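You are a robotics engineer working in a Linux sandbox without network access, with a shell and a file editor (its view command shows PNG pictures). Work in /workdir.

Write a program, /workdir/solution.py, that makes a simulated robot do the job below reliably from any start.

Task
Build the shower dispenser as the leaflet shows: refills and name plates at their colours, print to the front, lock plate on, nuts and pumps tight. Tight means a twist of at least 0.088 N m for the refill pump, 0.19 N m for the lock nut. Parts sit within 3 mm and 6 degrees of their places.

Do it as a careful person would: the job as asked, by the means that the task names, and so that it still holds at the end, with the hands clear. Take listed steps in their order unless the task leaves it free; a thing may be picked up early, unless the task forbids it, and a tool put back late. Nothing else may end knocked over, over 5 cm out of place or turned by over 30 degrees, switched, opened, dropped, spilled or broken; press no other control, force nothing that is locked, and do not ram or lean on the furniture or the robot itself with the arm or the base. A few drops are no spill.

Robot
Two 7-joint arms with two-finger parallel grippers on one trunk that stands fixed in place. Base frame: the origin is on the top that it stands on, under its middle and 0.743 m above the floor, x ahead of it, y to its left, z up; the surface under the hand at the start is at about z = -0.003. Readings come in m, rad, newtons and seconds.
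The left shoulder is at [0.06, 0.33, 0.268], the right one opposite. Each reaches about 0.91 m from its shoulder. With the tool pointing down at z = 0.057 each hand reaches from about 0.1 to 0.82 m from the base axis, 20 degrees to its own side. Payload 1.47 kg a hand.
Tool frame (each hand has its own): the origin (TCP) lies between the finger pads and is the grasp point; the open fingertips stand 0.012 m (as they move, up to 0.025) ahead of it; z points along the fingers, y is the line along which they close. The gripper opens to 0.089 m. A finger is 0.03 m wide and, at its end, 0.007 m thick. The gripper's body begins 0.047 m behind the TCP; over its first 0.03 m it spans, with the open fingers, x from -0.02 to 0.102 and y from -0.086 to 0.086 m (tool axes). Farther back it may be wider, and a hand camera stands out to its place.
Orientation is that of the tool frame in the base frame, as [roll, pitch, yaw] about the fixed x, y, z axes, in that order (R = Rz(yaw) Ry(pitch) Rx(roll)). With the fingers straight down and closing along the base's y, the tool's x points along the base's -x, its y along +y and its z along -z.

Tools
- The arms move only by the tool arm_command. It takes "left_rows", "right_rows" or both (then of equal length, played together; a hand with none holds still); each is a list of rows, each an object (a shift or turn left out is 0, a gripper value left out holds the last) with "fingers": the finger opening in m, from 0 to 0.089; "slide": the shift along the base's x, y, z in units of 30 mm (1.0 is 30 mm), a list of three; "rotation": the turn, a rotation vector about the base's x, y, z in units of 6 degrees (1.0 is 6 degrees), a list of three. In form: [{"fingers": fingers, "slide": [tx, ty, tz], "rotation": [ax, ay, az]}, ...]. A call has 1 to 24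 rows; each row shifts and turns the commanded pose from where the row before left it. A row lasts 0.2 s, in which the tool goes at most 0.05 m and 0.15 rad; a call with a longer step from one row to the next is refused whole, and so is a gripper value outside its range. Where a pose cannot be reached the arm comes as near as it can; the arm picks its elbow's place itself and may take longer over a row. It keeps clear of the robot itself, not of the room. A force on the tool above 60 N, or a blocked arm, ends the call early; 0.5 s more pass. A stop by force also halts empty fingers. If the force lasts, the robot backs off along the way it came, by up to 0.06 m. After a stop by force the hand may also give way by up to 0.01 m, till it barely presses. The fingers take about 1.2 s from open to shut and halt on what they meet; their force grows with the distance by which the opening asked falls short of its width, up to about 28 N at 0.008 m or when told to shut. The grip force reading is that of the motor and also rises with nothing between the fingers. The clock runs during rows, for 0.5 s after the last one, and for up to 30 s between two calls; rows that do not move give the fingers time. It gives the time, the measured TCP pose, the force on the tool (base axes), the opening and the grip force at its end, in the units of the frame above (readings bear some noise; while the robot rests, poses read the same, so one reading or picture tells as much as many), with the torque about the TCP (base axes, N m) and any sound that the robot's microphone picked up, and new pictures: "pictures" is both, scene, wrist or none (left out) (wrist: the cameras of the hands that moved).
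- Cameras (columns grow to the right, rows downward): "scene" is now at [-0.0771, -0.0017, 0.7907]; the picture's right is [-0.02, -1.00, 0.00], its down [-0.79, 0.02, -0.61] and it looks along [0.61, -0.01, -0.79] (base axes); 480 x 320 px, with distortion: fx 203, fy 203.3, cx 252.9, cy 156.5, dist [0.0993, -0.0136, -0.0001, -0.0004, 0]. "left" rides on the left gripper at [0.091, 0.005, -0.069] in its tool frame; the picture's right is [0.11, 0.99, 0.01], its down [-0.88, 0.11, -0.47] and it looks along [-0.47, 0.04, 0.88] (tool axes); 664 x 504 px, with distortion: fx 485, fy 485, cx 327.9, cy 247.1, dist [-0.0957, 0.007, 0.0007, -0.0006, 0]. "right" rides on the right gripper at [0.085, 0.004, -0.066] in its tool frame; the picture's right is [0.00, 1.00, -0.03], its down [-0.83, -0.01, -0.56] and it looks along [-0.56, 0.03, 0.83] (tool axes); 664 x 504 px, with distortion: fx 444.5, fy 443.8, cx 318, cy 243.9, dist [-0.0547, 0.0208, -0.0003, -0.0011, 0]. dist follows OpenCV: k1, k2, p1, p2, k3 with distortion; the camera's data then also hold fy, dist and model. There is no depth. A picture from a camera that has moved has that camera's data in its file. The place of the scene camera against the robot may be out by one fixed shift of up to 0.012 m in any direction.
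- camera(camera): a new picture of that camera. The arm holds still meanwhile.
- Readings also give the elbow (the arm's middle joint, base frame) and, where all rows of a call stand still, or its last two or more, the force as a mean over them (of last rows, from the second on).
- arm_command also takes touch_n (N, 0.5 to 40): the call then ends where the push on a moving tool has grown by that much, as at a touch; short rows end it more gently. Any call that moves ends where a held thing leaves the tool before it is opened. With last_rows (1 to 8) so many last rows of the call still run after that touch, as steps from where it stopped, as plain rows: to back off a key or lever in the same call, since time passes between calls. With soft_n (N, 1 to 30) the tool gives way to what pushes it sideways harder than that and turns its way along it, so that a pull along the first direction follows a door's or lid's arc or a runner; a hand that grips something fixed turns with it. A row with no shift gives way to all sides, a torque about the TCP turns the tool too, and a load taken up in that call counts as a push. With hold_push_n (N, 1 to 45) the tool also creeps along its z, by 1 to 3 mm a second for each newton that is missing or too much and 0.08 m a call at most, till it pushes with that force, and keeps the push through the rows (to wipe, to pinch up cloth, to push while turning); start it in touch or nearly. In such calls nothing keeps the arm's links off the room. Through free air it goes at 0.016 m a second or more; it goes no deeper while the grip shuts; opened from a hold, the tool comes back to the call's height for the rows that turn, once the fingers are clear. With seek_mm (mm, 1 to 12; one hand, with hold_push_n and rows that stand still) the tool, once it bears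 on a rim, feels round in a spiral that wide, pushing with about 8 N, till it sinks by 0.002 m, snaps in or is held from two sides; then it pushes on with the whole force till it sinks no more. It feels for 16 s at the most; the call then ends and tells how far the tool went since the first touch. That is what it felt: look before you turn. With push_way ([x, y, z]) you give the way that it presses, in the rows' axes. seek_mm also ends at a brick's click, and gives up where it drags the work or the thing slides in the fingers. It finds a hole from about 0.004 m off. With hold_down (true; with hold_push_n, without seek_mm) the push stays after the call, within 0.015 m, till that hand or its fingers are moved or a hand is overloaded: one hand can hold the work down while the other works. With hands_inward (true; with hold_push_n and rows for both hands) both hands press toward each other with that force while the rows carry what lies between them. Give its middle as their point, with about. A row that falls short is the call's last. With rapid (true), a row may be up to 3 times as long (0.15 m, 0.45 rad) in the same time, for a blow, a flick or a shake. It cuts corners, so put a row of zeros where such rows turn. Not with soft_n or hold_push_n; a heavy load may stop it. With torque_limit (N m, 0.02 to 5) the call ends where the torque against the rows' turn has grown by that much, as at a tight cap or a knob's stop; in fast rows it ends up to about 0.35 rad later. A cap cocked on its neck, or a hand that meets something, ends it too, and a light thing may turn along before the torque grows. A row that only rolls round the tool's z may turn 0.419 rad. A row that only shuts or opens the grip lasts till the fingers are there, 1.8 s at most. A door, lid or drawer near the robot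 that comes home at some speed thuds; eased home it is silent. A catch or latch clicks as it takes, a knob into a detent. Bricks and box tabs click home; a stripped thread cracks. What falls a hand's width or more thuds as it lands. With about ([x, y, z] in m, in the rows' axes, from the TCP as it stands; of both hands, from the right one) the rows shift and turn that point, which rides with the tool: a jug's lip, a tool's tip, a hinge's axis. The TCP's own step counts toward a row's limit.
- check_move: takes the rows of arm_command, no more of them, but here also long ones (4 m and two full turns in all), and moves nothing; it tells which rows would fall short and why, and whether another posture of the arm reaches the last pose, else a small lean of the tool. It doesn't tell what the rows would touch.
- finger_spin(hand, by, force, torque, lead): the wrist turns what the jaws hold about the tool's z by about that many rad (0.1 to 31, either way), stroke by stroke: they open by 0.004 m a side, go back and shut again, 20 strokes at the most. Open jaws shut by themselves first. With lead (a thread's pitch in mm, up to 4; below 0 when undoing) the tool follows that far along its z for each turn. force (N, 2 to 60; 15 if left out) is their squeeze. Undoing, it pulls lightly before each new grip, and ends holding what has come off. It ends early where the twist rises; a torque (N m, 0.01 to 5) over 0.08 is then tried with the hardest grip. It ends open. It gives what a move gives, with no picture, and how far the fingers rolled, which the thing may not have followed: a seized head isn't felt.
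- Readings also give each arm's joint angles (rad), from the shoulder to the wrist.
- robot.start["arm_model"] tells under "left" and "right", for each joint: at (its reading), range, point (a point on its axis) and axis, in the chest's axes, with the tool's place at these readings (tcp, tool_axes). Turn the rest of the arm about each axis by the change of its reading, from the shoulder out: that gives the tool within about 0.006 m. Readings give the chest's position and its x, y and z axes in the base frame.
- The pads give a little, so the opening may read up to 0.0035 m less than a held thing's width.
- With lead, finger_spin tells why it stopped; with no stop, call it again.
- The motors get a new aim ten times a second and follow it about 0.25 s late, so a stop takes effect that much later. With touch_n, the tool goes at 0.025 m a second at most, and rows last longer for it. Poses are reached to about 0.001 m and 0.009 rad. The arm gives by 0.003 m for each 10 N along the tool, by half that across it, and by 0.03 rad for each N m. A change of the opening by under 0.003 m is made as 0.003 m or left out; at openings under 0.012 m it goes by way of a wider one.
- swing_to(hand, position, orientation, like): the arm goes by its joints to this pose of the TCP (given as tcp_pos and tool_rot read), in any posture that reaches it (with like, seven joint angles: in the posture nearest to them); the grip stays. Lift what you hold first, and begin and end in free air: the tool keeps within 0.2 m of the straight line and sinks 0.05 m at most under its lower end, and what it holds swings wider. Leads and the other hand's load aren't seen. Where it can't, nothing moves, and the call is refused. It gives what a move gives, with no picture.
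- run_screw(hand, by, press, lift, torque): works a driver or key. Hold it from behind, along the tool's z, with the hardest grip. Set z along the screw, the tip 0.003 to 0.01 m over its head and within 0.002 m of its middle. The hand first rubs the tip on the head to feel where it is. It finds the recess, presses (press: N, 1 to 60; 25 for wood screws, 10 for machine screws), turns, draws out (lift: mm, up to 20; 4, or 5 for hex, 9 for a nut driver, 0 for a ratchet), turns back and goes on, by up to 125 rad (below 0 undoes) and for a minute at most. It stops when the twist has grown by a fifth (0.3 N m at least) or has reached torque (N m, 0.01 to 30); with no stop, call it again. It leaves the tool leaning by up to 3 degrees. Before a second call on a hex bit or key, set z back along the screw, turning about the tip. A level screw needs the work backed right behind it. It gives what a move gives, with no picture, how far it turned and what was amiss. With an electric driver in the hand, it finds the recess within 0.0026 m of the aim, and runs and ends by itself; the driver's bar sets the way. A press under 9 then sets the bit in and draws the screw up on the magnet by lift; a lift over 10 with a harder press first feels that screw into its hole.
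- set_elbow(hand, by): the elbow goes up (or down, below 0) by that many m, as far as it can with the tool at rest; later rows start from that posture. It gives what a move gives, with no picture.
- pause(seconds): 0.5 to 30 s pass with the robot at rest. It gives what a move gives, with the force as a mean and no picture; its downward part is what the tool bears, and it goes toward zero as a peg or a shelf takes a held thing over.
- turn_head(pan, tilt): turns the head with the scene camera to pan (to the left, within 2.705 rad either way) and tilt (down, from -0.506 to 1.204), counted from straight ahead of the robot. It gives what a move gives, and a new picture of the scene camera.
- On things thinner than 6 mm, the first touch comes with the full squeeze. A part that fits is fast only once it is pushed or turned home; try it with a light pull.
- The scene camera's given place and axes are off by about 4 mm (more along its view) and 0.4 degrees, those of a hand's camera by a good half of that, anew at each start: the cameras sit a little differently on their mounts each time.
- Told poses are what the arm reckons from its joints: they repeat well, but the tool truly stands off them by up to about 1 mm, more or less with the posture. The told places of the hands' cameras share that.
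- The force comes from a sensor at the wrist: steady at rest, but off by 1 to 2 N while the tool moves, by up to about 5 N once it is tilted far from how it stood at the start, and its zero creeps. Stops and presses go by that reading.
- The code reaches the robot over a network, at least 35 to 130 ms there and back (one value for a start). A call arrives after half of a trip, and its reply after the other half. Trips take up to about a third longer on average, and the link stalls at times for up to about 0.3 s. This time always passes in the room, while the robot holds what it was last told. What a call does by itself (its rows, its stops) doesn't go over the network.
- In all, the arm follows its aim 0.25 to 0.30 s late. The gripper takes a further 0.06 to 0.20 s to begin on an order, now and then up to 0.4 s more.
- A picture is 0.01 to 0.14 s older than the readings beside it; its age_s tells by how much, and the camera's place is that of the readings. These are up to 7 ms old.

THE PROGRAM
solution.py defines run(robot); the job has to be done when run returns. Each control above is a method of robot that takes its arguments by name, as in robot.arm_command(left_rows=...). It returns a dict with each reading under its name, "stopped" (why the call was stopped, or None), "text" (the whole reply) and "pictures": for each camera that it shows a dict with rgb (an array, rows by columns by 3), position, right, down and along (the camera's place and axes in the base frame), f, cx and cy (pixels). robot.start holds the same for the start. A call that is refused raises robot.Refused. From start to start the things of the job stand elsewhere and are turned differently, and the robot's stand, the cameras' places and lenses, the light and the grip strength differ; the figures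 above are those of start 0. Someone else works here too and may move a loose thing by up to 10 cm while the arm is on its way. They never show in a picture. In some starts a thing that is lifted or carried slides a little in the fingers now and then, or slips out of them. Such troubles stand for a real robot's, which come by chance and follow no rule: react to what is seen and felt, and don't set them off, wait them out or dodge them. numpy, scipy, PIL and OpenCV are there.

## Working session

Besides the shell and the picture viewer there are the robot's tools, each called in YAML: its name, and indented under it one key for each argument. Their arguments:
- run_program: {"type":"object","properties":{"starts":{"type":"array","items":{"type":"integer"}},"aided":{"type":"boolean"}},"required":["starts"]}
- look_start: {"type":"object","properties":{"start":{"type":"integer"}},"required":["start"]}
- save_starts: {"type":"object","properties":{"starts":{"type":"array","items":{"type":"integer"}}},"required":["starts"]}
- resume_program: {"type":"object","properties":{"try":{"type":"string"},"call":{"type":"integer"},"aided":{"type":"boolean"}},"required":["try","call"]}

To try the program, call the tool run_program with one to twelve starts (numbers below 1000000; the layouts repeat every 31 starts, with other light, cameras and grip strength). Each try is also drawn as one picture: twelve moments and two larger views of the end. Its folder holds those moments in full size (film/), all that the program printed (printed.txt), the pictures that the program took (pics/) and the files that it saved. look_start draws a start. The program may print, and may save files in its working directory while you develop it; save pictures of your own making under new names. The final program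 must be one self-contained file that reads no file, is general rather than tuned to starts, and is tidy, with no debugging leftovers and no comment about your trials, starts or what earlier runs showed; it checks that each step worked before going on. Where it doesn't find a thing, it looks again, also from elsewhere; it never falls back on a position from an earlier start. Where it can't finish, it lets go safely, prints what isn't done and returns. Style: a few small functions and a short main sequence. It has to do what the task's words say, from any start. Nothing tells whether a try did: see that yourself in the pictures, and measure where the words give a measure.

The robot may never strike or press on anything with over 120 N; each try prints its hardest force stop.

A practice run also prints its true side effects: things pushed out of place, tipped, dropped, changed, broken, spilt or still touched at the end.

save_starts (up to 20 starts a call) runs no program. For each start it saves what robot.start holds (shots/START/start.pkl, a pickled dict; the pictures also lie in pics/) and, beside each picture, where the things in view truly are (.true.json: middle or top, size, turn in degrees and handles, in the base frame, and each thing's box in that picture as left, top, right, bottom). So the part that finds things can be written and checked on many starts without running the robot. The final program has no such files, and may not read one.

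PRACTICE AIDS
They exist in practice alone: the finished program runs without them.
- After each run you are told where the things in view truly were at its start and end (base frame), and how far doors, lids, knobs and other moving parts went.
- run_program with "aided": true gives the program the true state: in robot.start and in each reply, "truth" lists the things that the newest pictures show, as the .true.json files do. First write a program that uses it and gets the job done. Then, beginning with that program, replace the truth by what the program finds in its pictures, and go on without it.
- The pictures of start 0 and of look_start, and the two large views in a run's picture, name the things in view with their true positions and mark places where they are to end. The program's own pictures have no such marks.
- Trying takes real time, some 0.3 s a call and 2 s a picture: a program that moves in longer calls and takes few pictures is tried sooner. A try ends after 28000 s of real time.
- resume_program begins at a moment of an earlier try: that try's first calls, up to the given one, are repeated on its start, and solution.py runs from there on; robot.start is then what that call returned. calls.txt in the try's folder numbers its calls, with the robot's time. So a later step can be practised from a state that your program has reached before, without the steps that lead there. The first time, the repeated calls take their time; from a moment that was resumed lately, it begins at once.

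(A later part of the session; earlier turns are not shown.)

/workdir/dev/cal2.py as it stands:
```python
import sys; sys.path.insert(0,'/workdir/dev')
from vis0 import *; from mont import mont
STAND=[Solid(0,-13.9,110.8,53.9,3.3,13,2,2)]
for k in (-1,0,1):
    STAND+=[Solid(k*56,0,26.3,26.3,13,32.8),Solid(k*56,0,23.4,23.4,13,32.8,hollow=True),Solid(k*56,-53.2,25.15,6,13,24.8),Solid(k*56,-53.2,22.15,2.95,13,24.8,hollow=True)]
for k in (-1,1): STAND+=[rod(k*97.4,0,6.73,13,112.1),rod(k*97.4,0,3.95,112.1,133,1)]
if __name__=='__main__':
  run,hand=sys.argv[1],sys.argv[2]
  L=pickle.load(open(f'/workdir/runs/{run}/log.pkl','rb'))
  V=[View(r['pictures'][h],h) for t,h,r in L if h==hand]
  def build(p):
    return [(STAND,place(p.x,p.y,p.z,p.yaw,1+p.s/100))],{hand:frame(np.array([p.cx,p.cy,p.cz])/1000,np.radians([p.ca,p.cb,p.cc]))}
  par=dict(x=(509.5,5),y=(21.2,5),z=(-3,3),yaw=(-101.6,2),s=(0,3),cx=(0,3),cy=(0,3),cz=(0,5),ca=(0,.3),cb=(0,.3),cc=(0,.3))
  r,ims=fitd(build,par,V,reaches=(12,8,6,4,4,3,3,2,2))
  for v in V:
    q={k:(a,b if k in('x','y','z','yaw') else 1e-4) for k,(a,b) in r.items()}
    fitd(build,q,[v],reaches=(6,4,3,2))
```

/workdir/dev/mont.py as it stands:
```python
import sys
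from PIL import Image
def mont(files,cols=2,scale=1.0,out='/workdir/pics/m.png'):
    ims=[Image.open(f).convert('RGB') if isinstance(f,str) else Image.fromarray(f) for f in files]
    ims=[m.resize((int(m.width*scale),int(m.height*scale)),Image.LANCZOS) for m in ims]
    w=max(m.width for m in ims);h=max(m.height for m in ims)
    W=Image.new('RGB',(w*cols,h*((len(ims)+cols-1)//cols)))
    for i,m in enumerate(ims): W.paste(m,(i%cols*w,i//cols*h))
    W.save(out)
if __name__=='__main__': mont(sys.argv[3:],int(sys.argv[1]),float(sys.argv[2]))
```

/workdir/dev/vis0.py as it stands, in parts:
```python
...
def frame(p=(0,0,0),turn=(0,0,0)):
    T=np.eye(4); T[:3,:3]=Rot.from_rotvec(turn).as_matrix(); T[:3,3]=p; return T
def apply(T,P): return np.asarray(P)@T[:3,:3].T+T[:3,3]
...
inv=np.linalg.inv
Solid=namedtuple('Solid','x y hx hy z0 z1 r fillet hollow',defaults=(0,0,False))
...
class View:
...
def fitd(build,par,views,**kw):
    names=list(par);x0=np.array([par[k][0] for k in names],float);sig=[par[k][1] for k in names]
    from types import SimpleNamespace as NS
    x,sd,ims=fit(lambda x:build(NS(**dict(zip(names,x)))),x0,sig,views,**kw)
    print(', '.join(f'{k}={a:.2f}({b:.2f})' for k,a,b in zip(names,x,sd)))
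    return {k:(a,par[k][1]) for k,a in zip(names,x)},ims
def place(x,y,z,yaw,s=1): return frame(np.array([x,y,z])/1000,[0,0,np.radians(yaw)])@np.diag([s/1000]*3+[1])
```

View /workdir/pics/m.png

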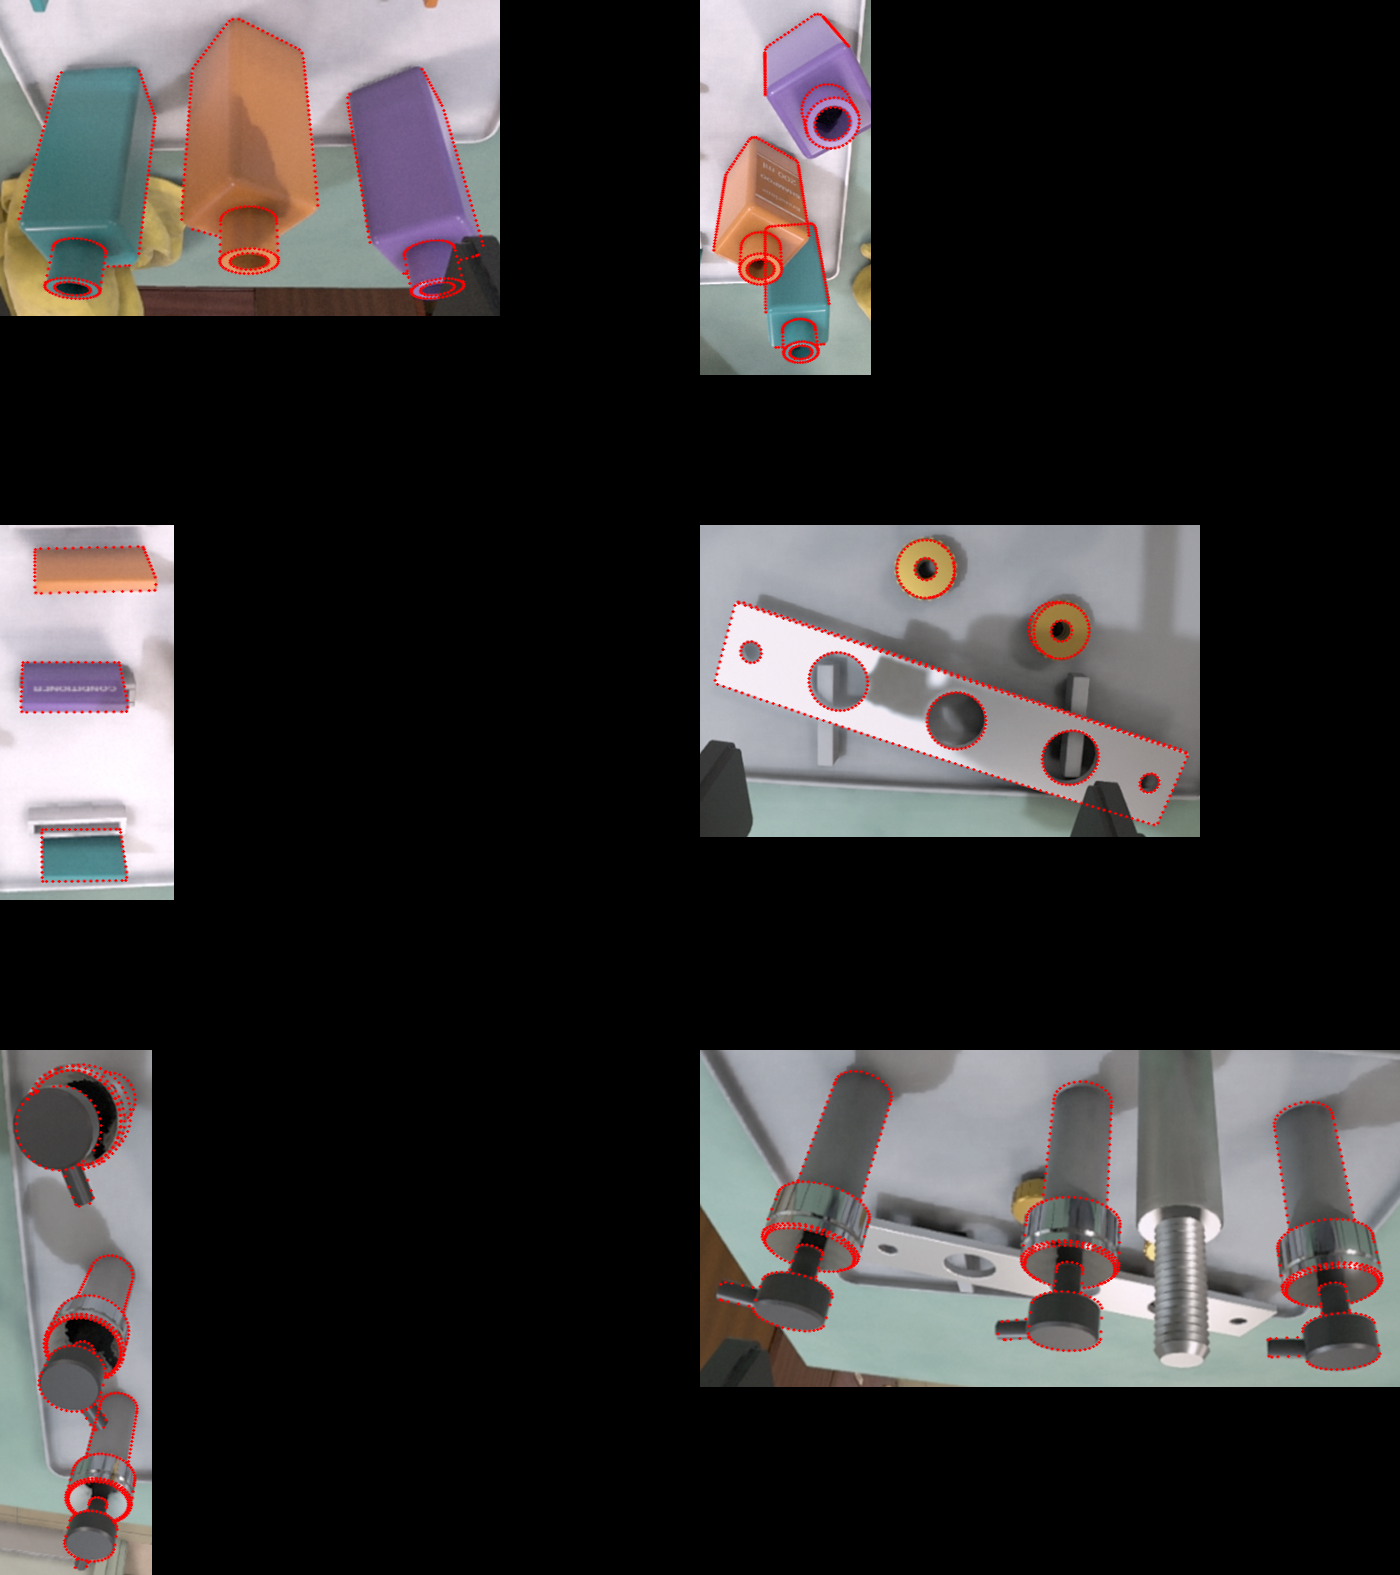

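```bash
cd /workdir; cat > dev/base1.py <<'E'
import numpy as np, pickle, cv2
from scipy.spatial.transform import Rotation as Rot
def rz(a): return Rot.from_euler('z',a).as_matrix()
def ry(a): return Rot.from_euler('y',a).as_matrix()
def wrap(a): return (a+np.pi)%(2*np.pi)-np.pi
SH={'left':np.array([.06,.33]),'right':np.array([.06,-.33])}
def down(yaw, pitch=0.0): return rz(yaw)@ry(pitch)@np.diag([1.,-1,-1])
def bearing(h,p): return np.arctan2(p[1]-SH[h][1],p[0]-SH[h][0])
def tip(w): return np.sqrt(.055**2-(w/2-.009)**2)-.030
D=np.radians
class Bot:
    def __init__(s,robot):
        s.r=robot; s.last=robot.start
        if 'left_tcp_pos' not in s.last: s.last=robot.pause(seconds=0.5)
        s.log=[]; s.cmd={h:s.pose(h) for h in ('left','right')}
    def pose(s,h):
        return np.array(s.last[h+'_tcp_pos']), Rot.from_euler('xyz',s.last[h+'_tool_rot']).as_matrix()
    def show(s,h,tag=''):
        l=s.last;p,R=s.pose(h)
        extra=[x for x in l['text'].split('\n') if not x.startswith(('left_','right_','chest','head','clock'))]
        print(tag,h,p,'yaw %.1f'%np.degrees(np.arctan2(R[1,0],R[0,0])),'err',np.round((p-s.cmd[h][0])*1000,1),'F',l[h+'_force'],'T',l[h+'_ft_torque'],'w',l[h+'_width'],l[h+'_gripper_force'],'t',l['clock'],l['stopped'],extra)
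    def move(s,h,p,yaw=None,fingers=None,step=0.04,tag='',**kw):
        p0,R0=s.cmd[h]; p=np.array(p,float)
        y0=np.arctan2(R0[1,0],R0[0,0]); y0=bearing(h,p0)+wrap(y0-bearing(h,p0))
        y1=y0 if yaw is None else bearing(h,p)+wrap(yaw-bearing(h,p))
        n=int(max(1,np.ceil(np.linalg.norm(p-p0)/step),np.ceil(abs(y1-y0)/0.14)))
        rows=[];R=R0
        for i in range(n):
            R1=down(y0+(y1-y0)*(i+1)/n)
            row={'slide':list((p-p0)/n/0.03),'rotation':list(np.degrees(Rot.from_matrix(R1@R.T).as_rotvec())/6)};R=R1
            if fingers is not None: row['fingers']=fingers
            rows.append(row)
        s.cmd[h]=(p,R)
        for i in range(0,n,24):
            s.last=s.r.arm_command(**{h+'_rows':rows[i:i+24]},**kw)
            if s.last['stopped']: break
        s.show(h,tag)
        if s.last['stopped']: s.cmd[h]=s.pose(h)
        return s.last
    def z(s,h,z,**kw):
        p=s.cmd[h][0].copy();p[2]=z;return s.move(h,p,**kw)
    def grip(s,h,w):
        s.last=s.r.arm_command(**{h+'_rows':[{'fingers':w}]}); s.show(h,'grip')
    def pic(s,h,tag=''):
        r=s.r.camera(camera=h)
        s.log.append((s.last,h,r)); s.save()
        for t in r.get('truth',[]):
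            if tag and tag in t['name']: print('   ',t)
        return r['pictures'][h]
    def save(s): pickle.dump(s.log,open('log.pkl','wb'))
SY=D(-101.58)
def S(x,y,z): return np.array([.5096,.0211,-.003])+rz(SY)@np.array([x,y,z])/1000
E
cat dev/base1.py > solution.py; cat >> solution.py <<'E'
def run(robot):
    b=Bot(robot)
    b.move('left',[0.42,0.36,0.3],D(-150))
    h='right'
    b.last=robot.set_elbow(hand=h,by=0.2); b.show(h); print(b.last['right_joint angles'])
    for k,(x,y,yaw) in ((-1,(.4526,-.269,56.3)),(0,(.5388,-.3015,-57.5)),(1,(.3748,-.2952,3.4))):
        b.move(h,[x,y,0.2],D(yaw),fingers=0.07)
        b.z(h,0.001+0.092)
        b.grip(h,0.0)
        b.z(h,0.26)
        b.pic(h,'refill' if k==-1 else '')
        b.move(h,S(56*k,0,260),SY)
        b.move(h,S(56*k,0,38+92))
        b.pic(h)
        b.move(h,S(56*k,0,10+92),touch_n=4,step=0.004,tag='insert')
        b.move(h,b.cmd[h][0],tag='zero')
        b.grip(h,0.06)
        b.z(h,0.2)
    for k,(x,y,yaw) in ((0,(.475,-.1842,89.3)),(-1,(.5285,-.1905,-88.8)),(1,(.3677,-.1921,-91))):
        b.move(h,[x,y,0.2],D(yaw-90),fingers=0.06)
        b.z(h,0.001+0.017+tip(.043))
        b.grip(h,0.0)
        b.z(h,0.2)
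        b.pic(h,'r plate' if k==0 else '')
        b.move(h,S(56*k,-75,200),SY-np.pi/2)
        b.move(h,S(56*k,-75,90))
        b.move(h,S(56*k,-53.2,29+17+23.5))
        b.pic(h)
        b.move(h,S(56*k,-53.2,11+17+23.5),touch_n=4,step=0.002,tag='insert')
        b.grip(h,0.047)
        b.z(h,0.08)
        b.move(h,S(56*k,-80,120))
        b.z(h,0.2)
    b.pic(h,' ')
E
```

```text
(no output)
```

run_program:
  starts: [0]
  aided: true

```text
start 0: the program ran to its end; ended at 122 s after 81 calls; force stops 0; side effects: none; picture: runs/008_start0/film.png
truly, at the start (base frame, m): dispenser stand middle [0.497, 0.024, 0.064], turned -102.0 degrees; shampoo refill middle [0.453, -0.269, 0.06], turned 56.0 degrees; shampoo plate middle [0.529, -0.191, 0.016], turned -89.0 degrees; conditioner refill middle [0.539, -0.302, 0.06], turned -58.0 degrees; conditioner plate middle [0.475, -0.184, 0.016], turned 89.0 degrees; body wash refill middle [0.375, -0.295, 0.06], turned 3.0 degrees; body wash plate middle [0.368, -0.192, 0.016], turned -91.0 degrees; lock plate middle [0.533, 0.33, 0.015], turned -13.0 degrees; lock nut middle [0.553, 0.265, 0.008], turned 67.0 degrees; lock nut middle [0.49, 0.285, 0.008], turned 121.0 degrees; refill pump middle [0.629, 0.214, 0.049], turned 78.0 degrees; refill pump middle [0.545, 0.209, 0.049], turned 118.0 degrees; refill pump middle [0.462, 0.204, 0.049], turned 112.0 degrees; shower dispenser leaflet middle [0.198, 0.042, 0.129], turned 85.0 degrees; bottle tray middle [0.467, -0.236, 0.004], turned 92.0 degrees; pump tray middle [0.538, 0.267, 0.031], turned 93.0 degrees
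truly, at the end (base frame, m): dispenser stand middle [0.497, 0.024, 0.064], turned -102.0 degrees; shampoo refill middle [0.522, 0.076, 0.069], turned -101.0 degrees; shampoo plate middle [0.481, 0.084, 0.028], turned -102.0 degrees; conditioner refill middle [0.511, 0.02, 0.069], turned -102.0 degrees; conditioner plate middle [0.469, 0.029, 0.028], turned -102.0 degrees; body wash refill middle [0.499, -0.035, 0.069], turned -102.0 degrees; body wash plate middle [0.459, -0.027, 0.028], turned -106.0 degrees; lock plate middle [0.533, 0.33, 0.015], turned -13.0 degrees; lock nut middle [0.553, 0.265, 0.008], turned 67.0 degrees; lock nut middle [0.49, 0.285, 0.008], turned 121.0 degrees; refill pump middle [0.629, 0.214, 0.049], turned 78.0 degrees; refill pump middle [0.545, 0.209, 0.049], turned 118.0 degrees; refill pump middle [0.462, 0.204, 0.049], turned 112.0 degrees; shower dispenser leaflet middle [0.198, 0.042, 0.129], turned 85.0 degrees; bottle tray middle [0.466, -0.236, 0.004], turned 92.0 degrees; pump tray middle [0.538, 0.267, 0.031], turned 93.0 degrees
 T [0.04, -0.01, 0.0] w 0.0472 0.0 t 121.7 None ["right joints allow a turn about the tool's z of: [5.236, -0.873]"]
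    {'name': 'dispenser stand', 'centre': [0.497, 0.024, 0.064], 'size': [0.222, 0.108, 0.134], 'yaw': -102.0, 'tilt': 0, 'foot_top_z': [-0.003, 0.13]}
    {'name': 'shampoo refill', 'centre': [0.522, 0.076, 0.069], 'size': [0.045, 0.045, 0.118], 'yaw': -101.0, 'tilt': 0, 'foot_top_z': [0.01, 0.128]}
    {'name': 'shampoo plate', 'centre': [0.481, 0.084, 0.028], 'size': [0.043, 0.005, 0.031], 'yaw': -102.0, 'tilt': 72, 'foot_top_z': [0.02, 0.035]}
    {'name': 'conditioner refill', 'centre': [0.511, 0.02, 0.069], 'size': [0.045, 0.045, 0.118], 'yaw': -102.0, 'tilt': 0, 'foot_top_z': [0.01, 0.128]}
    {'name': 'conditioner plate', 'centre': [0.469, 0.029, 0.028], 'size': [0.043, 0.005, 0.031], 'yaw': -102.0, 'tilt': 72, 'foot_top_z': [0.02, 0.035]}
    {'name': 'body wash refill', 'centre': [0.499, -0.035, 0.069], 'size': [0.045, 0.045, 0.118], 'yaw': -102.0, 'tilt': 0, 'foot_top_z': [0.01, 0.128]}
    {'name': 'body wash plate', 'centre': [0.459, -0.027, 0.028], 'size': [0.043, 0.005, 0.031], 'yaw': -106.0, 'tilt': 72, 'foot_top_z': [0.02, 0.036]}
    {'name': 'lock plate', 'centre': [0.533, 0.33, 0.015], 'size': [0.22, 0.039, 0.005], 'yaw': -13.0, 'tilt': 0, 'foot_top_z': [0.012, 0.017]}
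    {'name': 'lock nut', 'centre': [0.553, 0.265, 0.008], 'size': [0.027, 0.027, 0.015], 'yaw': 67.0, 'tilt': 0, 'foot_top_z': [0.001, 0.015]}
    {'name': 'lock nut', 'centre': [0.49, 0.285, 0.008], 'size': [0.027, 0.027, 0.015], 'yaw': 121.0, 'tilt': 0, 'foot_top_z': [0.001, 0.015]}
    {'name': 'refill pump', 'centre': [0.629, 0.214, 0.049], 'size': [0.03, 0.037, 0.089], 'yaw': 78.0, 'tilt': 0, 'foot_top_z': [0.004, 0.094]}
    {'name': 'refill pump', 'centre': [0.545, 0.209, 0.049], 'size': [0.03, 0.037, 0.089], 'yaw': 118.0, 'tilt': 0, 'foot_top_z': [0.004, 0.094]}
    {'name': 'refill pump', 'centre': [0.462, 0.204, 0.049], 'size': [0.03, 0.037, 0.089], 'yaw': 112.0, 'tilt': 0, 'foot_top_z': [0.004, 0.094]}
    {'name': 'shower dispenser leaflet', 'centre': [0.198, 0.042, 0.129], 'size': [0.42, 0.193, 0.265], 'yaw': 85.0, 'tilt': 0, 'foot_top_z': [-0.003, 0.262]}
    {'name': 'bottle tray', 'centre': [0.466, -0.236, 0.004], 'size': [0.206, 0.275, 0.014], 'yaw': 92.0, 'tilt': 0, 'foot_top_z': [-0.003, 0.01]}
    {'name': 'pump tray', 'centre': [0.538, 0.267, 0.031], 'size': [0.206, 0.275, 0.069], 'yaw': 93.0, 'tilt': 0, 'foot_top_z': [-0.003, 0.065]}
```

```bash
cd /workdir; d=$(ls -d runs/* | tail -1); echo $d; grep -E "^(insert|zero|grip|\[)" $d/printed.txt | cut -c1-330; tail -1 $d/calls.txt; cd $d/pics;  python3 /workdir/dev/mont.py 3 0.7 $(ls *_right.png | sed -n '2p;3p;5p;9p;11p;14p')
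```

```text
runs/008_start0
[0.766, -0.405, -0.363, 2.136, -0.143, 1.389, -2.686]
grip right [ 0.4531 -0.2691  0.0929] yaw 56.5 err [ 0.5 -0.1 -0.1] F [-0.2, -0.1, 0.3] T [-0.02, 0.02, -0.01] w 0.0452 27.4 t 10.5 None ["right joints allow a turn about the tool's z of: [3.84, -2.094]"]
insert right [0.5212 0.0753 0.1026] yaw -101.2 err [ 0.4 -0.7  3.6] F [-0.3, -0.1, 0.2] T [-0.08, 0.05, 0.01] w 0.0452 27.4 t 21.3 stopped in row 8 (right hand): the force on the tool changed by as much as was asked; the commanded pose now lies on the row's line, as far along as the tool got ["right joints allow a turn about the
zero right [0.5212 0.0753 0.1026] yaw -101.2 err [0. 0. 0.] F [-0.1, 0.0, 0.4] T [-0.08, 0.07, 0.01] w 0.0452 27.7 t 22.2 None ["right joints allow a turn about the tool's z of: [1.047, -6.109]"]
grip right [0.5212 0.0753 0.1026] yaw -101.2 err [0. 0. 0.] F [-0.1, 0.1, -0.1] T [-0.01, -0.01, 0.0] w 0.0601 0.1 t 23.2 None ["right joints allow a turn about the tool's z of: [1.047, -6.109]"]
grip right [ 0.539  -0.3018  0.0928] yaw -57.9 err [ 0.2 -0.3 -0.2] F [0.2, 0.0, 0.0] T [-0.01, 0.0, 0.01] w 0.0452 27.7 t 30.6 None ["right joints allow a turn about the tool's z of: [2.094, -4.189]"]
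insert right [0.5106 0.0207 0.108 ] yaw -101.8 err [ 1.  -0.4  9. ] F [-0.4, -0.3, 0.0] T [0.06, 0.03, 0.01] w 0.0452 28.1 t 39.7 stopped in row 8 (right hand): the force on the tool changed by as much as was asked; the commanded pose now lies on the row's line, as far along as the tool got ["right joints allow a turn about the 
zero right [0.5105 0.0212 0.1081] yaw -101.8 err [-0.1  0.5  0.1] F [-0.1, 0.0, 0.2] T [0.11, 0.04, 0.0] w 0.0452 27.3 t 40.6 None ["right joints allow a turn about the tool's z of: [0.698, -6.109]"]
grip right [0.5105 0.0199 0.1069] yaw -101.8 err [-0.1 -0.8 -1.1] F [0.0, 0.1, 0.0] T [0.0, 0.0, 0.01] w 0.0601 0.0 t 42.6 None ["right joints allow a turn about the tool's z of: [0.698, -6.109]"]
grip right [ 0.374  -0.2962  0.0932] yaw 3.4 err [-0.8 -1.   0.2] F [-1.2, 0.2, 2.6] T [-0.04, 0.03, -0.01] w 0.0452 27.4 t 50.8 None ["right joints allow a turn about the tool's z of: [3.142, -3.84]"]
insert right [ 0.4978 -0.0338  0.1029] yaw -101.7 err [-0.6 -0.   3.9] F [-0.3, 0.2, 0.3] T [0.01, 0.04, 0.0] w 0.0452 27.8 t 60.4 stopped in row 8 (right hand): the force on the tool changed by as much as was asked; the commanded pose now lies on the row's line, as far along as the tool got ["right joints allow a turn about the
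zero right [ 0.4978 -0.0338  0.1029] yaw -101.7 err [0. 0. 0.] F [-0.3, 0.1, 0.1] T [-0.03, 0.0, 0.0] w 0.0452 27.6 t 61.2 None ["right joints allow a turn about the tool's z of: [0.698, -6.109]"]
grip right [ 0.4978 -0.0338  0.1028] yaw -101.7 err [ 0.   0.  -0.1] F [-0.1, 0.0, 0.0] T [0.0, -0.02, 0.01] w 0.0601 0.0 t 62.5 None ["right joints allow a turn about the tool's z of: [0.698, -6.109]"]
grip right [ 0.4744 -0.1852  0.0415] yaw -0.4 err [-0.6 -1.  -0.1] F [-0.1, -0.1, 0.2] T [0.02, -0.01, 0.01] w 0.0432 27.9 t 70.4 None ["right joints allow a turn about the tool's z of: [2.793, -4.189]"]
insert right [0.4569 0.031  0.0628] yaw 168.8 err [-0.6 -0.8 14.3] F [-0.1, -0.4, 0.5] T [0.05, -0.01, 0.01] w 0.0432 27.9 t 81.1 stopped in row 5 (right hand): the force on the tool changed by as much as was asked; the commanded pose now lies on the row's line, as far along as the tool got ["right joints allow a turn about the 
grip right [0.4558 0.0301 0.0629] yaw 168.8 err [-1.1 -0.9  0.1] F [-0.1, -0.1, 0.1] T [0.02, -0.01, 0.0] w 0.0472 0.0 t 82.7 None ["right joints allow a turn about the tool's z of: [5.934, -1.571]"]
grip right [ 0.528  -0.1911  0.0418] yaw -178.9 err [-0.5 -0.6  0.2] F [0.0, -0.2, 0.1] T [0.03, 0.01, 0.0] w 0.0432 26.9 t 91.5 None ["right joints allow a turn about the tool's z of: [6.283, -0.873]"]
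insert right [0.4688 0.0868 0.0634] yaw 168.2 err [ 0.1  0.2 14.9] F [-0.1, -0.2, 0.3] T [0.04, 0.0, 0.0] w 0.0432 26.6 t 99.5 stopped in row 5 (right hand): the force on the tool changed by as much as was asked; the commanded pose now lies on the row's line, as far along as the tool got ["right joints allow a turn about the too
grip right [0.4689 0.0868 0.0633] yaw 168.2 err [ 0.1  0.  -0.1] F [0.0, -0.2, 0.2] T [0.04, 0.0, 0.0] w 0.0472 0.1 t 101.1 None ["right joints allow a turn about the tool's z of: [5.76, -1.396]"]
grip right [ 0.3675 -0.1924  0.0416] yaw 179.1 err [-0.2 -0.3  0. ] F [-0.1, 0.1, 0.4] T [-0.01, -0.03, 0.0] w 0.0432 26.9 t 110.2 None ["right joints allow a turn about the tool's z of: [5.76, -0.349]"]
insert right [ 0.4464 -0.023   0.0634] yaw 168.5 err [ 0.2  0.1 14.9] F [-0.3, -0.4, 0.7] T [0.02, -0.01, 0.01] w 0.0432 27.2 t 117.4 stopped in row 4 (right hand): the force on the tool changed by as much as was asked; the commanded pose now lies on the row's line, as far along as the tool got ["right joints allow a turn about 
grip right [ 0.4464 -0.0229  0.0633] yaw 168.5 err [ 0.   0.1 -0.1] F [-0.1, -0.2, 0.2] T [0.03, -0.01, 0.0] w 0.0472 0.1 t 118.5 None ["right joints allow a turn about the tool's z of: [5.934, -1.396]"]
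81 121.8 s camera
```

View /workdir/pics/m.png

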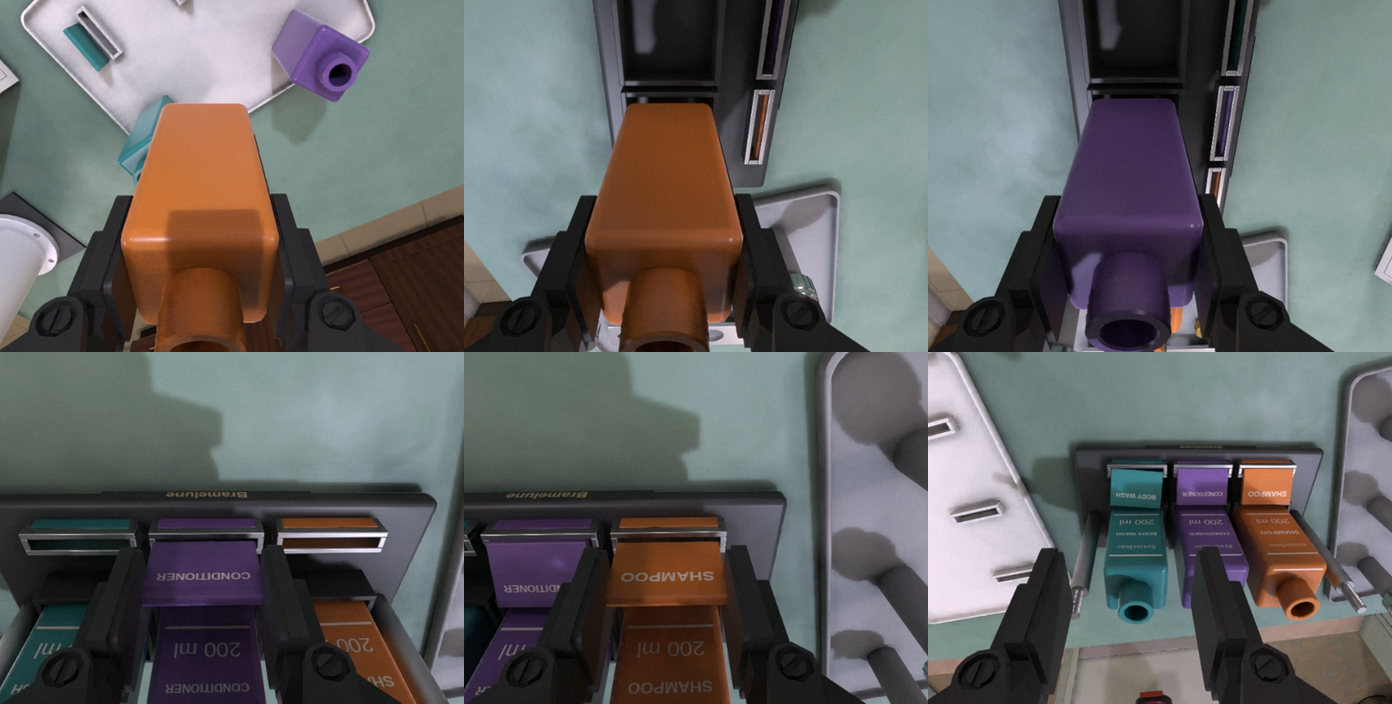

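```bash
cd /workdir; cat > /tmp/a.py <<'E'
import sys; sys.path.insert(0,'/workdir/dev')
from cal2 import *
FIX=pickle.load(open('/workdir/dev/fix0.pkl','rb'))
L=pickle.load(open(f'/workdir/runs/008_start0/log.pkl','rb'))
V=[View(r['pictures'][h],h) for t,h,r in L]
def tool(t,h):
    T=np.eye(4);T[:3,3]=t[h+'_tcp_pos'];T[:3,:3]=Rot.from_euler('xyz',t[h+'_tool_rot']).as_matrix();return T
st=pickle.load(open('/workdir/shots/0/start.pkl','rb'))
M=inv(tool(st,'right'))@View(st['pictures']['right'],'right').told
PL=[Solid(0,0,21.4,2.35,0,31.1,0.6,0.59)]
ST=place(509.6,21.1,-3,-101.58)
out=[]
for i in (7,9,11):
    v=V[i];T=v.told@inv(M)
    print('tool in stand',apply(inv(ST),T[:3,3]).round(2), (inv(ST)@T)[:3,2]/1000)
    base=np.eye(4);base[:3,:3]=np.diag([1.,-1,-1])@Rot.from_euler('z',90,degrees=True).as_matrix()
    def held(p): return T@frame(np.array([p.x,p.y,p.z])/1000,np.radians([p.a,p.b,p.c]))@base@np.diag([.001]*3+[1])
    par=dict(x=(0,2),y=(0,1),z=(40.5,2),a=(0,1),b=(0,3),c=(0,1))
    r,ims=fitd(lambda p:([(PL,held(p))],FIX),par,[v],reaches=(8,6,4,3,2),show=450)
    out+=ims
    par=dict(x=(509.6,2),y=(21.1,2),z=(-3,0.01),yaw=(-101.58,1))
    r,ims=fitd(lambda p:([(STAND,place(p.x,p.y,p.z,p.yaw))],FIX),par,[v],reaches=(6,4,3,2),show=450)
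    out+=ims
mont(out[::2]+out[1::2],3)
E
python3 /tmp/a.py
```

```text
tool in stand [  1.85 -53.97  69.49] [-0.00108835  0.00112108 -0.99999878]
inliers 0.76 med 0.16
x=1.40(0.35), y=0.39(0.14), z=40.44(0.46), a=0.07(0.56), b=0.47(0.53), c=0.12(0.58)
inliers 0.37 med 0.54
x=509.93(0.04), y=20.48(0.05), z=-3.00(0.01), yaw=-101.62(0.03)
tool in stand [-55.07 -53.13  68.84] [ 2.44346286e-04 -1.89614594e-03 -9.99998172e-01]
inliers 0.88 med 0.19
x=0.30(0.31), y=0.18(0.15), z=41.47(0.40), a=0.06(0.45), b=0.76(0.49), c=-0.03(0.48)
inliers 0.25 med 0.59
x=509.53(0.07), y=20.85(0.07), z=-3.00(0.01), yaw=-101.71(0.07)
tool in stand [ 56.4  -53.19  68.74] [ 8.49502486e-04  5.15980293e-03 -9.99986327e-01]
inliers 0.76 med 0.15
x=1.63(0.33), y=0.38(0.13), z=40.41(0.45), a=0.01(0.58), b=0.10(0.52), c=-0.18(0.60)
inliers 0.25 med 0.64
x=509.95(0.05), y=20.73(0.06), z=-3.00(0.01), yaw=-101.75(0.05)
```

View /workdir/pics/m.png

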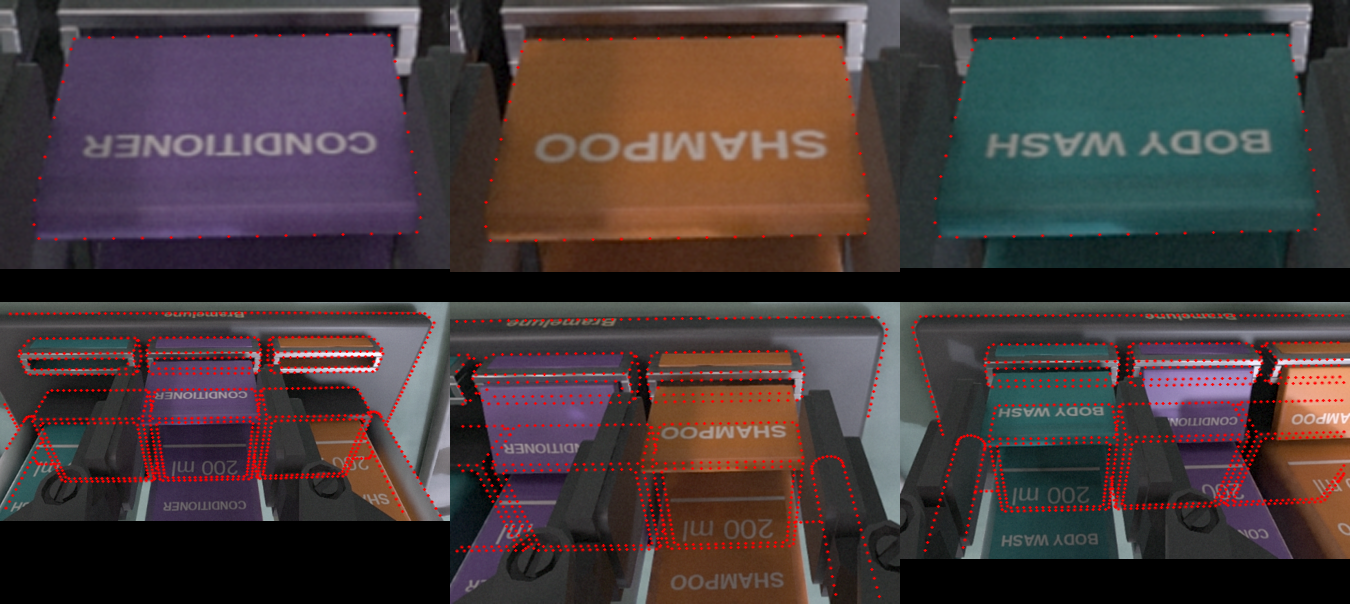

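```bash
cd /workdir; sed -n '44,54p' runs/008_start0/calls.txt | paste -s; cat dev/base1.py > solution.py; cat >> solution.py <<'E'
def run(robot):
    b=Bot(robot);h='right'
    print(robot.start.keys())
    b.show=lambda h,tag='':None
    p0=b.cmd[h][0].copy()
    for ax in (0,1):
        for d in (0,.3,.6,.9,1.2,1.5,1.8,1.5,1.2,.9,.6,.3,0,-.3,-.6,0):
            p=p0.copy();p[ax]+=d/1000
            b.move(h,p);print(ax,d,np.round((b.pose(h)[0]-p0)*1000,1),b.last[h+'_tool_rot'])
    del b.show
    b.move(h,S(1.0,-54.5,11+17+23.5),touch_n=3,step=0.002,tag='insert')
    b.last=robot.arm_command(right_rows=[{}]*2,hold_push_n=5,seek_mm=3);b.show(h,'seek')
    b.pic(h,'r plate');b.pic(h,'stand')
E
```

```text
44 77.1 s arm_command	45 78.4 s arm_command	46 79.2 s arm_command	47 79.4 s camera	48 81.1 s arm_command	49 82.7 s arm_command	50 83.6 s arm_command	51 84.8 s arm_command	52 86.0 s arm_command	53 88.1 s arm_command	54 89.5 s arm_command
```

resume_program:
  try: "runs/008_start0"
  call: 47
  aided: true

```text
start 0: the program ran to its end; ended at 114 s after 36 calls; force stops 0; side effects: triple plate1 is still touched; picture: runs/009_start0/film.png
truly, at the start (base frame, m): dispenser stand middle [0.497, 0.024, 0.064], turned -102.0 degrees; shampoo refill middle [0.453, -0.269, 0.06], turned 56.0 degrees; shampoo plate middle [0.529, -0.191, 0.016], turned -89.0 degrees; conditioner refill middle [0.539, -0.302, 0.06], turned -58.0 degrees; conditioner plate middle [0.475, -0.184, 0.016], turned 89.0 degrees; body wash refill middle [0.375, -0.295, 0.06], turned 3.0 degrees; body wash plate middle [0.368, -0.192, 0.016], turned -91.0 degrees; lock plate middle [0.533, 0.33, 0.015], turned -13.0 degrees; lock nut middle [0.553, 0.265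, 0.008], turned 67.0 degrees; lock nut middle [0.49, 0.285, 0.008], turned 121.0 degrees; refill pump middle [0.629, 0.214, 0.049], turned 78.0 degrees; refill pump middle [0.545, 0.209, 0.049], turned 118.0 degrees; refill pump middle [0.462, 0.204, 0.049], turned 112.0 degrees; shower dispenser leaflet middle [0.198, 0.042, 0.129], turned 85.0 degrees; bottle tray middle [0.467, -0.236, 0.004], turned 92.0 degrees; pump tray middle [0.538, 0.267, 0.031], turned 93.0 degrees
truly, at the end (base frame, m): dispenser stand middle [0.497, 0.023, 0.064], turned -102.0 degrees; shampoo refill middle [0.522, 0.076, 0.069], turned -101.0 degrees; shampoo plate middle [0.528, -0.19, 0.016], turned -89.0 degrees; conditioner refill middle [0.511, 0.02, 0.069], turned -102.0 degrees; conditioner plate middle [0.459, 0.031, 0.026], turned -102.0 degrees; body wash refill middle [0.499, -0.035, 0.069], turned -102.0 degrees; body wash plate middle [0.367, -0.192, 0.016], turned -91.0 degrees; lock plate middle [0.533, 0.33, 0.015], turned -13.0 degrees; lock nut middle [0.553, 0.265, 0.008], turned 67.0 degrees; lock nut middle [0.49, 0.285, 0.008], turned 121.0 degrees; refill pump middle [0.629, 0.214, 0.049], turned 78.0 degrees; refill pump middle [0.545, 0.209, 0.049], turned 118.0 degrees; refill pump middle [0.462, 0.204, 0.049], turned 112.0 degrees; pump tray middle [0.538, 0.267, 0.031], turned 93.0 degrees; shower dispenser leaflet middle [0.198, 0.042, 0.129], turned 85.0 degrees; bottle tray middle [0.466, -0.236, 0.004], turned 92.0 degrees
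3.14, 0.002, 2.946]
0 1.8 [2.2 0.1 1.6] [3.14, 0.002, 2.946]
0 1.5 [2.  0.1 1.4] [3.14, 0.002, 2.946]
0 1.2 [0.9 0.  1.4] [3.14, 0.002, 2.946]
0 0.9 [1.  0.  1.4] [3.14, 0.002, 2.946]
0 0.6 [ 1.  -0.1  1.4] [3.14, 0.002, 2.946]
0 0.3 [-0.3  0.1  1.1] [3.14, 0.002, 2.946]
0 0 [-0.1  0.1  1.2] [3.14, 0.002, 2.946]
0 -0.3 [-0.2  0.1  1.1] [3.14, 0.002, 2.946]
0 -0.6 [-1.3  0.1  1.3] [3.14, 0.002, 2.946]
0 0 [0.  0.2 1.2] [3.14, 0.002, 2.946]
1 0 [-0.2  0.3  1.1] [3.14, 0.002, 2.946]
1 0.3 [-0.1  0.3  1.1] [3.14, 0.002, 2.946]
1 0.6 [-0.1  1.2  1. ] [3.14, 0.002, 2.946]
1 0.9 [-0.1  1.   0.9] [3.14, 0.002, 2.946]
1 1.2 [-0.1  1.   0.9] [3.14, 0.002, 2.946]
1 1.5 [-0.1  1.1  0.9] [3.14, 0.002, 2.946]
1 1.8 [-0.1  2.2  1.1] [3.14, 0.002, 2.946]
1 1.5 [-0.1  2.1  1.1] [3.14, 0.002, 2.946]
1 1.2 [-0.1  0.8  1.1] [3.14, 0.002, 2.946]
1 0.9 [-0.1  0.9  1.1] [3.14, 0.002, 2.946]
1 0.6 [-0.1  0.9  1.1] [3.14, 0.002, 2.946]
1 0.3 [-0.3  0.2  0.8] [3.14, 0.002, 2.946]
1 0 [-0.2  0.2  1. ] [3.14, 0.002, 2.946]
1 -0.3 [-0.2  0.2  1. ] [3.14, 0.002, 2.946]
1 -0.6 [-0.2  0.2  1. ] [3.14, 0.002, 2.946]
1 0 [-0.2  0.2  1. ] [3.14, 0.002, 2.946]
insert right [0.4566 0.0307 0.0628] yaw 168.8 err [ 0.6 -0.4 14.3] F [0.1, -0.2, 0.9] T [0.02, -0.02, 0.0] w 0.0432 27.6 t 108.5 stopped in row 4 (right hand): the force on the tool changed by as much as was asked; the commanded pose now lies on the row's line, as far along as the tool got ["right joints allow a turn about the tool's z of: [5.934, -1.571]", "stopped in row 4 (right hand): the force on the tool changed by as much as was asked; the commanded pose now lies on the row's line, as far along as the tool got"]
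seek right [0.4591 0.0304 0.0514] yaw 168.4 err [  2.5  -0.3 -11.4] F [-0.5, -0.3, 0.8] T [0.0, -0.04, 0.0] w 0.0432 27.5 t 113.8 stopped in row 2 (right hand): it sank and bears again, or is held from two sides; the commanded pose is now the measured one ["right joints allow a turn about the tool's z of: [5.934, -1.396]", 'the right tool went since the first touch: [0.0023, -0.0009, -0.0117]', 'stopped in row 2 (right hand): it sank and bears again, or is held from two sides; the commanded pose is now the measured one']
    {'name': 'conditioner plate', 'centre': [0.459, 0.031, 0.026], 'size': [0.043, 0.005, 0.031], 'yaw': -102.0, 'tilt': 0, 'foot_top_z': [0.01, 0.042]}
    {'name': 'dispenser stand', 'centre': [0.497, 0.023, 0.064], 'size': [0.222, 0.108, 0.134], 'yaw': -102.0, 'tilt': 0, 'foot_top_z': [-0.003, 0.13]}
```

```bash
cd /workdir; sed -i "s/if not x.startswith(('left_','right_','chest','head','clock'))/if not x.startswith(('left_','right_','chest','head','clock','stopped','left joints','right joints'))/; s/l\['stopped'\],extra/(l['stopped'] or '')[:100],extra/" dev/base1.py; cat dev/base1.py > solution.py; cat >> solution.py <<'E'
def run(robot):
    b=Bot(robot);h='left'
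    b.move('right',[0.42,-0.35,0.3],D(120))
    b.move(h,[.5326,.3306,.15],D(-12.6),fingers=0.06)
    b.z(h,0.006+tip(.039))
    b.grip(h,0)
    b.z(h,0.2)
    b.pic(h,'lock plate')
    b.move(h,S(0,0,200),SY)
    b.move(h,S(0,0,140+18))
    b.pic(h)
    b.move(h,S(0,0,108+18),touch_n=3,step=0.003,tag='insert')
    if b.pose(h)[0][2]>0.131:
        b.last=robot.arm_command(left_rows=[{}]*2,hold_push_n=5,seek_mm=3);b.show(h,'seek');b.cmd[h]=b.pose(h)
    b.grip(h,0.06)
    b.z(h,0.2)
    b.pic(h,'lock plate')
    b.move(h,[.5532,.2647,.2],D(-20),fingers=0.04)
    b.z(h,0.001+0.002+tip(.026))
    b.grip(h,0)
    b.z(h,0.2)
    b.pic(h,'nut')
    b.move(h,S(-97.4,0,200),D(0))
    b.move(h,S(-97.4,0,137+27))
    b.pic(h)
    b.move(h,S(-97.4,0,120+27),touch_n=3,step=0.002,tag='insert')
    b.pic(h,'nut')
    for i in range(3):
        b.last=robot.finger_spin(hand=h,by=6.28,lead=1.25,torque=0.25);b.show(h,'spin')
        b.pic(h,'nut')
E
```

```text
(no output)
```

resume_program:
  try: "runs/008_start0"
  call: 81
  aided: true

```text
start 0: the program ran to its end; ended at 180 s after 30 calls; force stops 1, the hardest at 67 N; side effects: triple base is still touched; picture: runs/010_start0/film.png
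truly, at the start (base frame, m): dispenser stand middle [0.497, 0.024, 0.064], turned -102.0 degrees; shampoo refill middle [0.453, -0.269, 0.06], turned 56.0 degrees; shampoo plate middle [0.529, -0.191, 0.016], turned -89.0 degrees; conditioner refill middle [0.539, -0.302, 0.06], turned -58.0 degrees; conditioner plate middle [0.475, -0.184, 0.016], turned 89.0 degrees; body wash refill middle [0.375, -0.295, 0.06], turned 3.0 degrees; body wash plate middle [0.368, -0.192, 0.016], turned -91.0 degrees; lock plate middle [0.533, 0.33, 0.015], turned -13.0 degrees; lock nut middle [0.553, 0.265, 0.008], turned 67.0 degrees; lock nut middle [0.49, 0.285, 0.008], turned 121.0 degrees; refill pump middle [0.629, 0.214, 0.049], turned 78.0 degrees; refill pump middle [0.545, 0.209, 0.049], turned 118.0 degrees; refill pump middle [0.462, 0.204, 0.049], turned 112.0 degrees; shower dispenser leaflet middle [0.198, 0.042, 0.129], turned 85.0 degrees; bottle tray middle [0.467, -0.236, 0.004], turned 92.0 degrees; pump tray middle [0.538, 0.267, 0.031], turned 93.0 degrees
truly, at the end (base frame, m): dispenser stand middle [0.496, 0.024, 0.064], turned -101.0 degrees; shampoo refill middle [0.52, 0.077, 0.069], turned -100.0 degrees; shampoo plate middle [0.479, 0.084, 0.028], turned -101.0 degrees; conditioner refill middle [0.509, 0.022, 0.069], turned -102.0 degrees; conditioner plate middle [0.469, 0.029, 0.028], turned -101.0 degrees; body wash refill middle [0.5, -0.033, 0.069], turned -101.0 degrees; body wash plate middle [0.459, -0.026, 0.028], turned -101.0 degrees; lock plate middle [0.509, 0.021, 0.111], turned -101.0 degrees; lock nut middle [0.553, 0.264, 0.008], turned 67.0 degrees; lock nut middle [0.49, 0.285, 0.008], turned 121.0 degrees; refill pump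 middle [0.629, 0.214, 0.049], turned 78.0 degrees; refill pump middle [0.546, 0.208, 0.049], turned 118.0 degrees; refill pump middle [0.462, 0.204, 0.049], turned 112.0 degrees; pump tray middle [0.539, 0.267, 0.031], turned 93.0 degrees; yellow t-shirt middle [0.311, -0.46, 0.029], its own corners (two of the hem, then the upper outer ends) [[0.311, -0.381, -0.002], [0.315, -0.453, -0.002], [0.21, -0.503, -0.002], [0.391, -0.41, -0.002]], the middle of its top edge [0.284, -0.542, 0.002], 20% lying open; bottle tray middle [0.466, -0.236, 0.004], turned 92.0 degrees
': [0.027, 0.027, 0.015], 'yaw': 121.0, 'tilt': 0, 'foot_top_z': [0.001, 0.015]}
 left [0.529  0.1168 0.1973] yaw 0.3 err [-0.2  0.3  0.3] F [0.0, -0.2, 0.3] T [0.03, 0.02, 0.01] w 0.0 21.7 t 170.4  ['stops so far: 1, the hardest at 67 N']
 left [0.5287 0.1164 0.1615] yaw 0.2 err [-0.5 -0.1  0.5] F [-0.2, 0.2, -0.4] T [-0.04, -0.02, 0.01] w 0.0 23.1 t 171.3  ['stops so far: 1, the hardest at 67 N']
insert left [0.5294 0.1161 0.1543] yaw 0.2 err [ 0.2 -0.4 10.3] F [-0.2, 0.1, 0.6] T [-0.02, 0.03, 0.01] w 0.0 23.0 t 173.3 stopped in row 6 (left hand): the force on the tool changed by as much as was asked; the commanded p ['stops so far: 1, the hardest at 67 N']
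    {'name': 'lock nut', 'centre': [0.553, 0.264, 0.008], 'size': [0.027, 0.027, 0.015], 'yaw': 67.0, 'tilt': 0, 'foot_top_z': [0.001, 0.015]}
    {'name': 'lock nut', 'centre': [0.49, 0.285, 0.008], 'size': [0.027, 0.027, 0.015], 'yaw': 121.0, 'tilt': 0, 'foot_top_z': [0.001, 0.015]}
spin left [0.5294 0.1161 0.1543] yaw 0.2 err [0. 0. 0.] F [-0.1, 0.3, 0.2] T [-0.05, 0.0, 0.01] w 0.0 23.0 t 175.6 the jaws are shut, and hold nothing ['stops so far: 1, the hardest at 67 N', 'fingers rolled: 0.0', 'strokes: 0']
    {'name': 'lock nut', 'centre': [0.553, 0.264, 0.008], 'size': [0.027, 0.027, 0.015], 'yaw': 67.0, 'tilt': 0, 'foot_top_z': [0.001, 0.015]}
    {'name': 'lock nut', 'centre': [0.49, 0.285, 0.008], 'size': [0.027, 0.027, 0.015], 'yaw': 121.0, 'tilt': 0, 'foot_top_z': [0.001, 0.015]}
spin left [0.5294 0.1161 0.1543] yaw 0.2 err [0. 0. 0.] F [0.0, 0.2, 0.1] T [-0.05, 0.01, 0.01] w 0.0 22.2 t 177.9 the jaws are shut, and hold nothing ['stops so far: 1, the hardest at 67 N', 'fingers rolled: 0.0', 'strokes: 0']
    {'name': 'lock nut', 'centre': [0.553, 0.264, 0.008], 'size': [0.027, 0.027, 0.015], 'yaw': 67.0, 'tilt': 0, 'foot_top_z': [0.001, 0.015]}
    {'name': 'lock nut', 'centre': [0.49, 0.285, 0.008], 'size': [0.027, 0.027, 0.015], 'yaw': 121.0, 'tilt': 0, 'foot_top_z': [0.001, 0.015]}
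spin left [0.5294 0.1161 0.1543] yaw 0.2 err [0. 0. 0.] F [-0.1, 0.0, 0.1] T [-0.01, 0.01, 0.01] w 0.0 22.7 t 180.2 the jaws are shut, and hold nothing ['stops so far: 1, the hardest at 67 N', 'fingers rolled: 0.0', 'strokes: 0']
    {'name': 'lock nut', 'centre': [0.553, 0.264, 0.008], 'size': [0.027, 0.027, 0.015], 'yaw': 67.0, 'tilt': 0, 'foot_top_z': [0.001, 0.015]}
    {'name': 'lock nut', 'centre': [0.49, 0.285, 0.008], 'size': [0.027, 0.027, 0.015], 'yaw': 121.0, 'tilt': 0, 'foot_top_z': [0.001, 0.015]}
```

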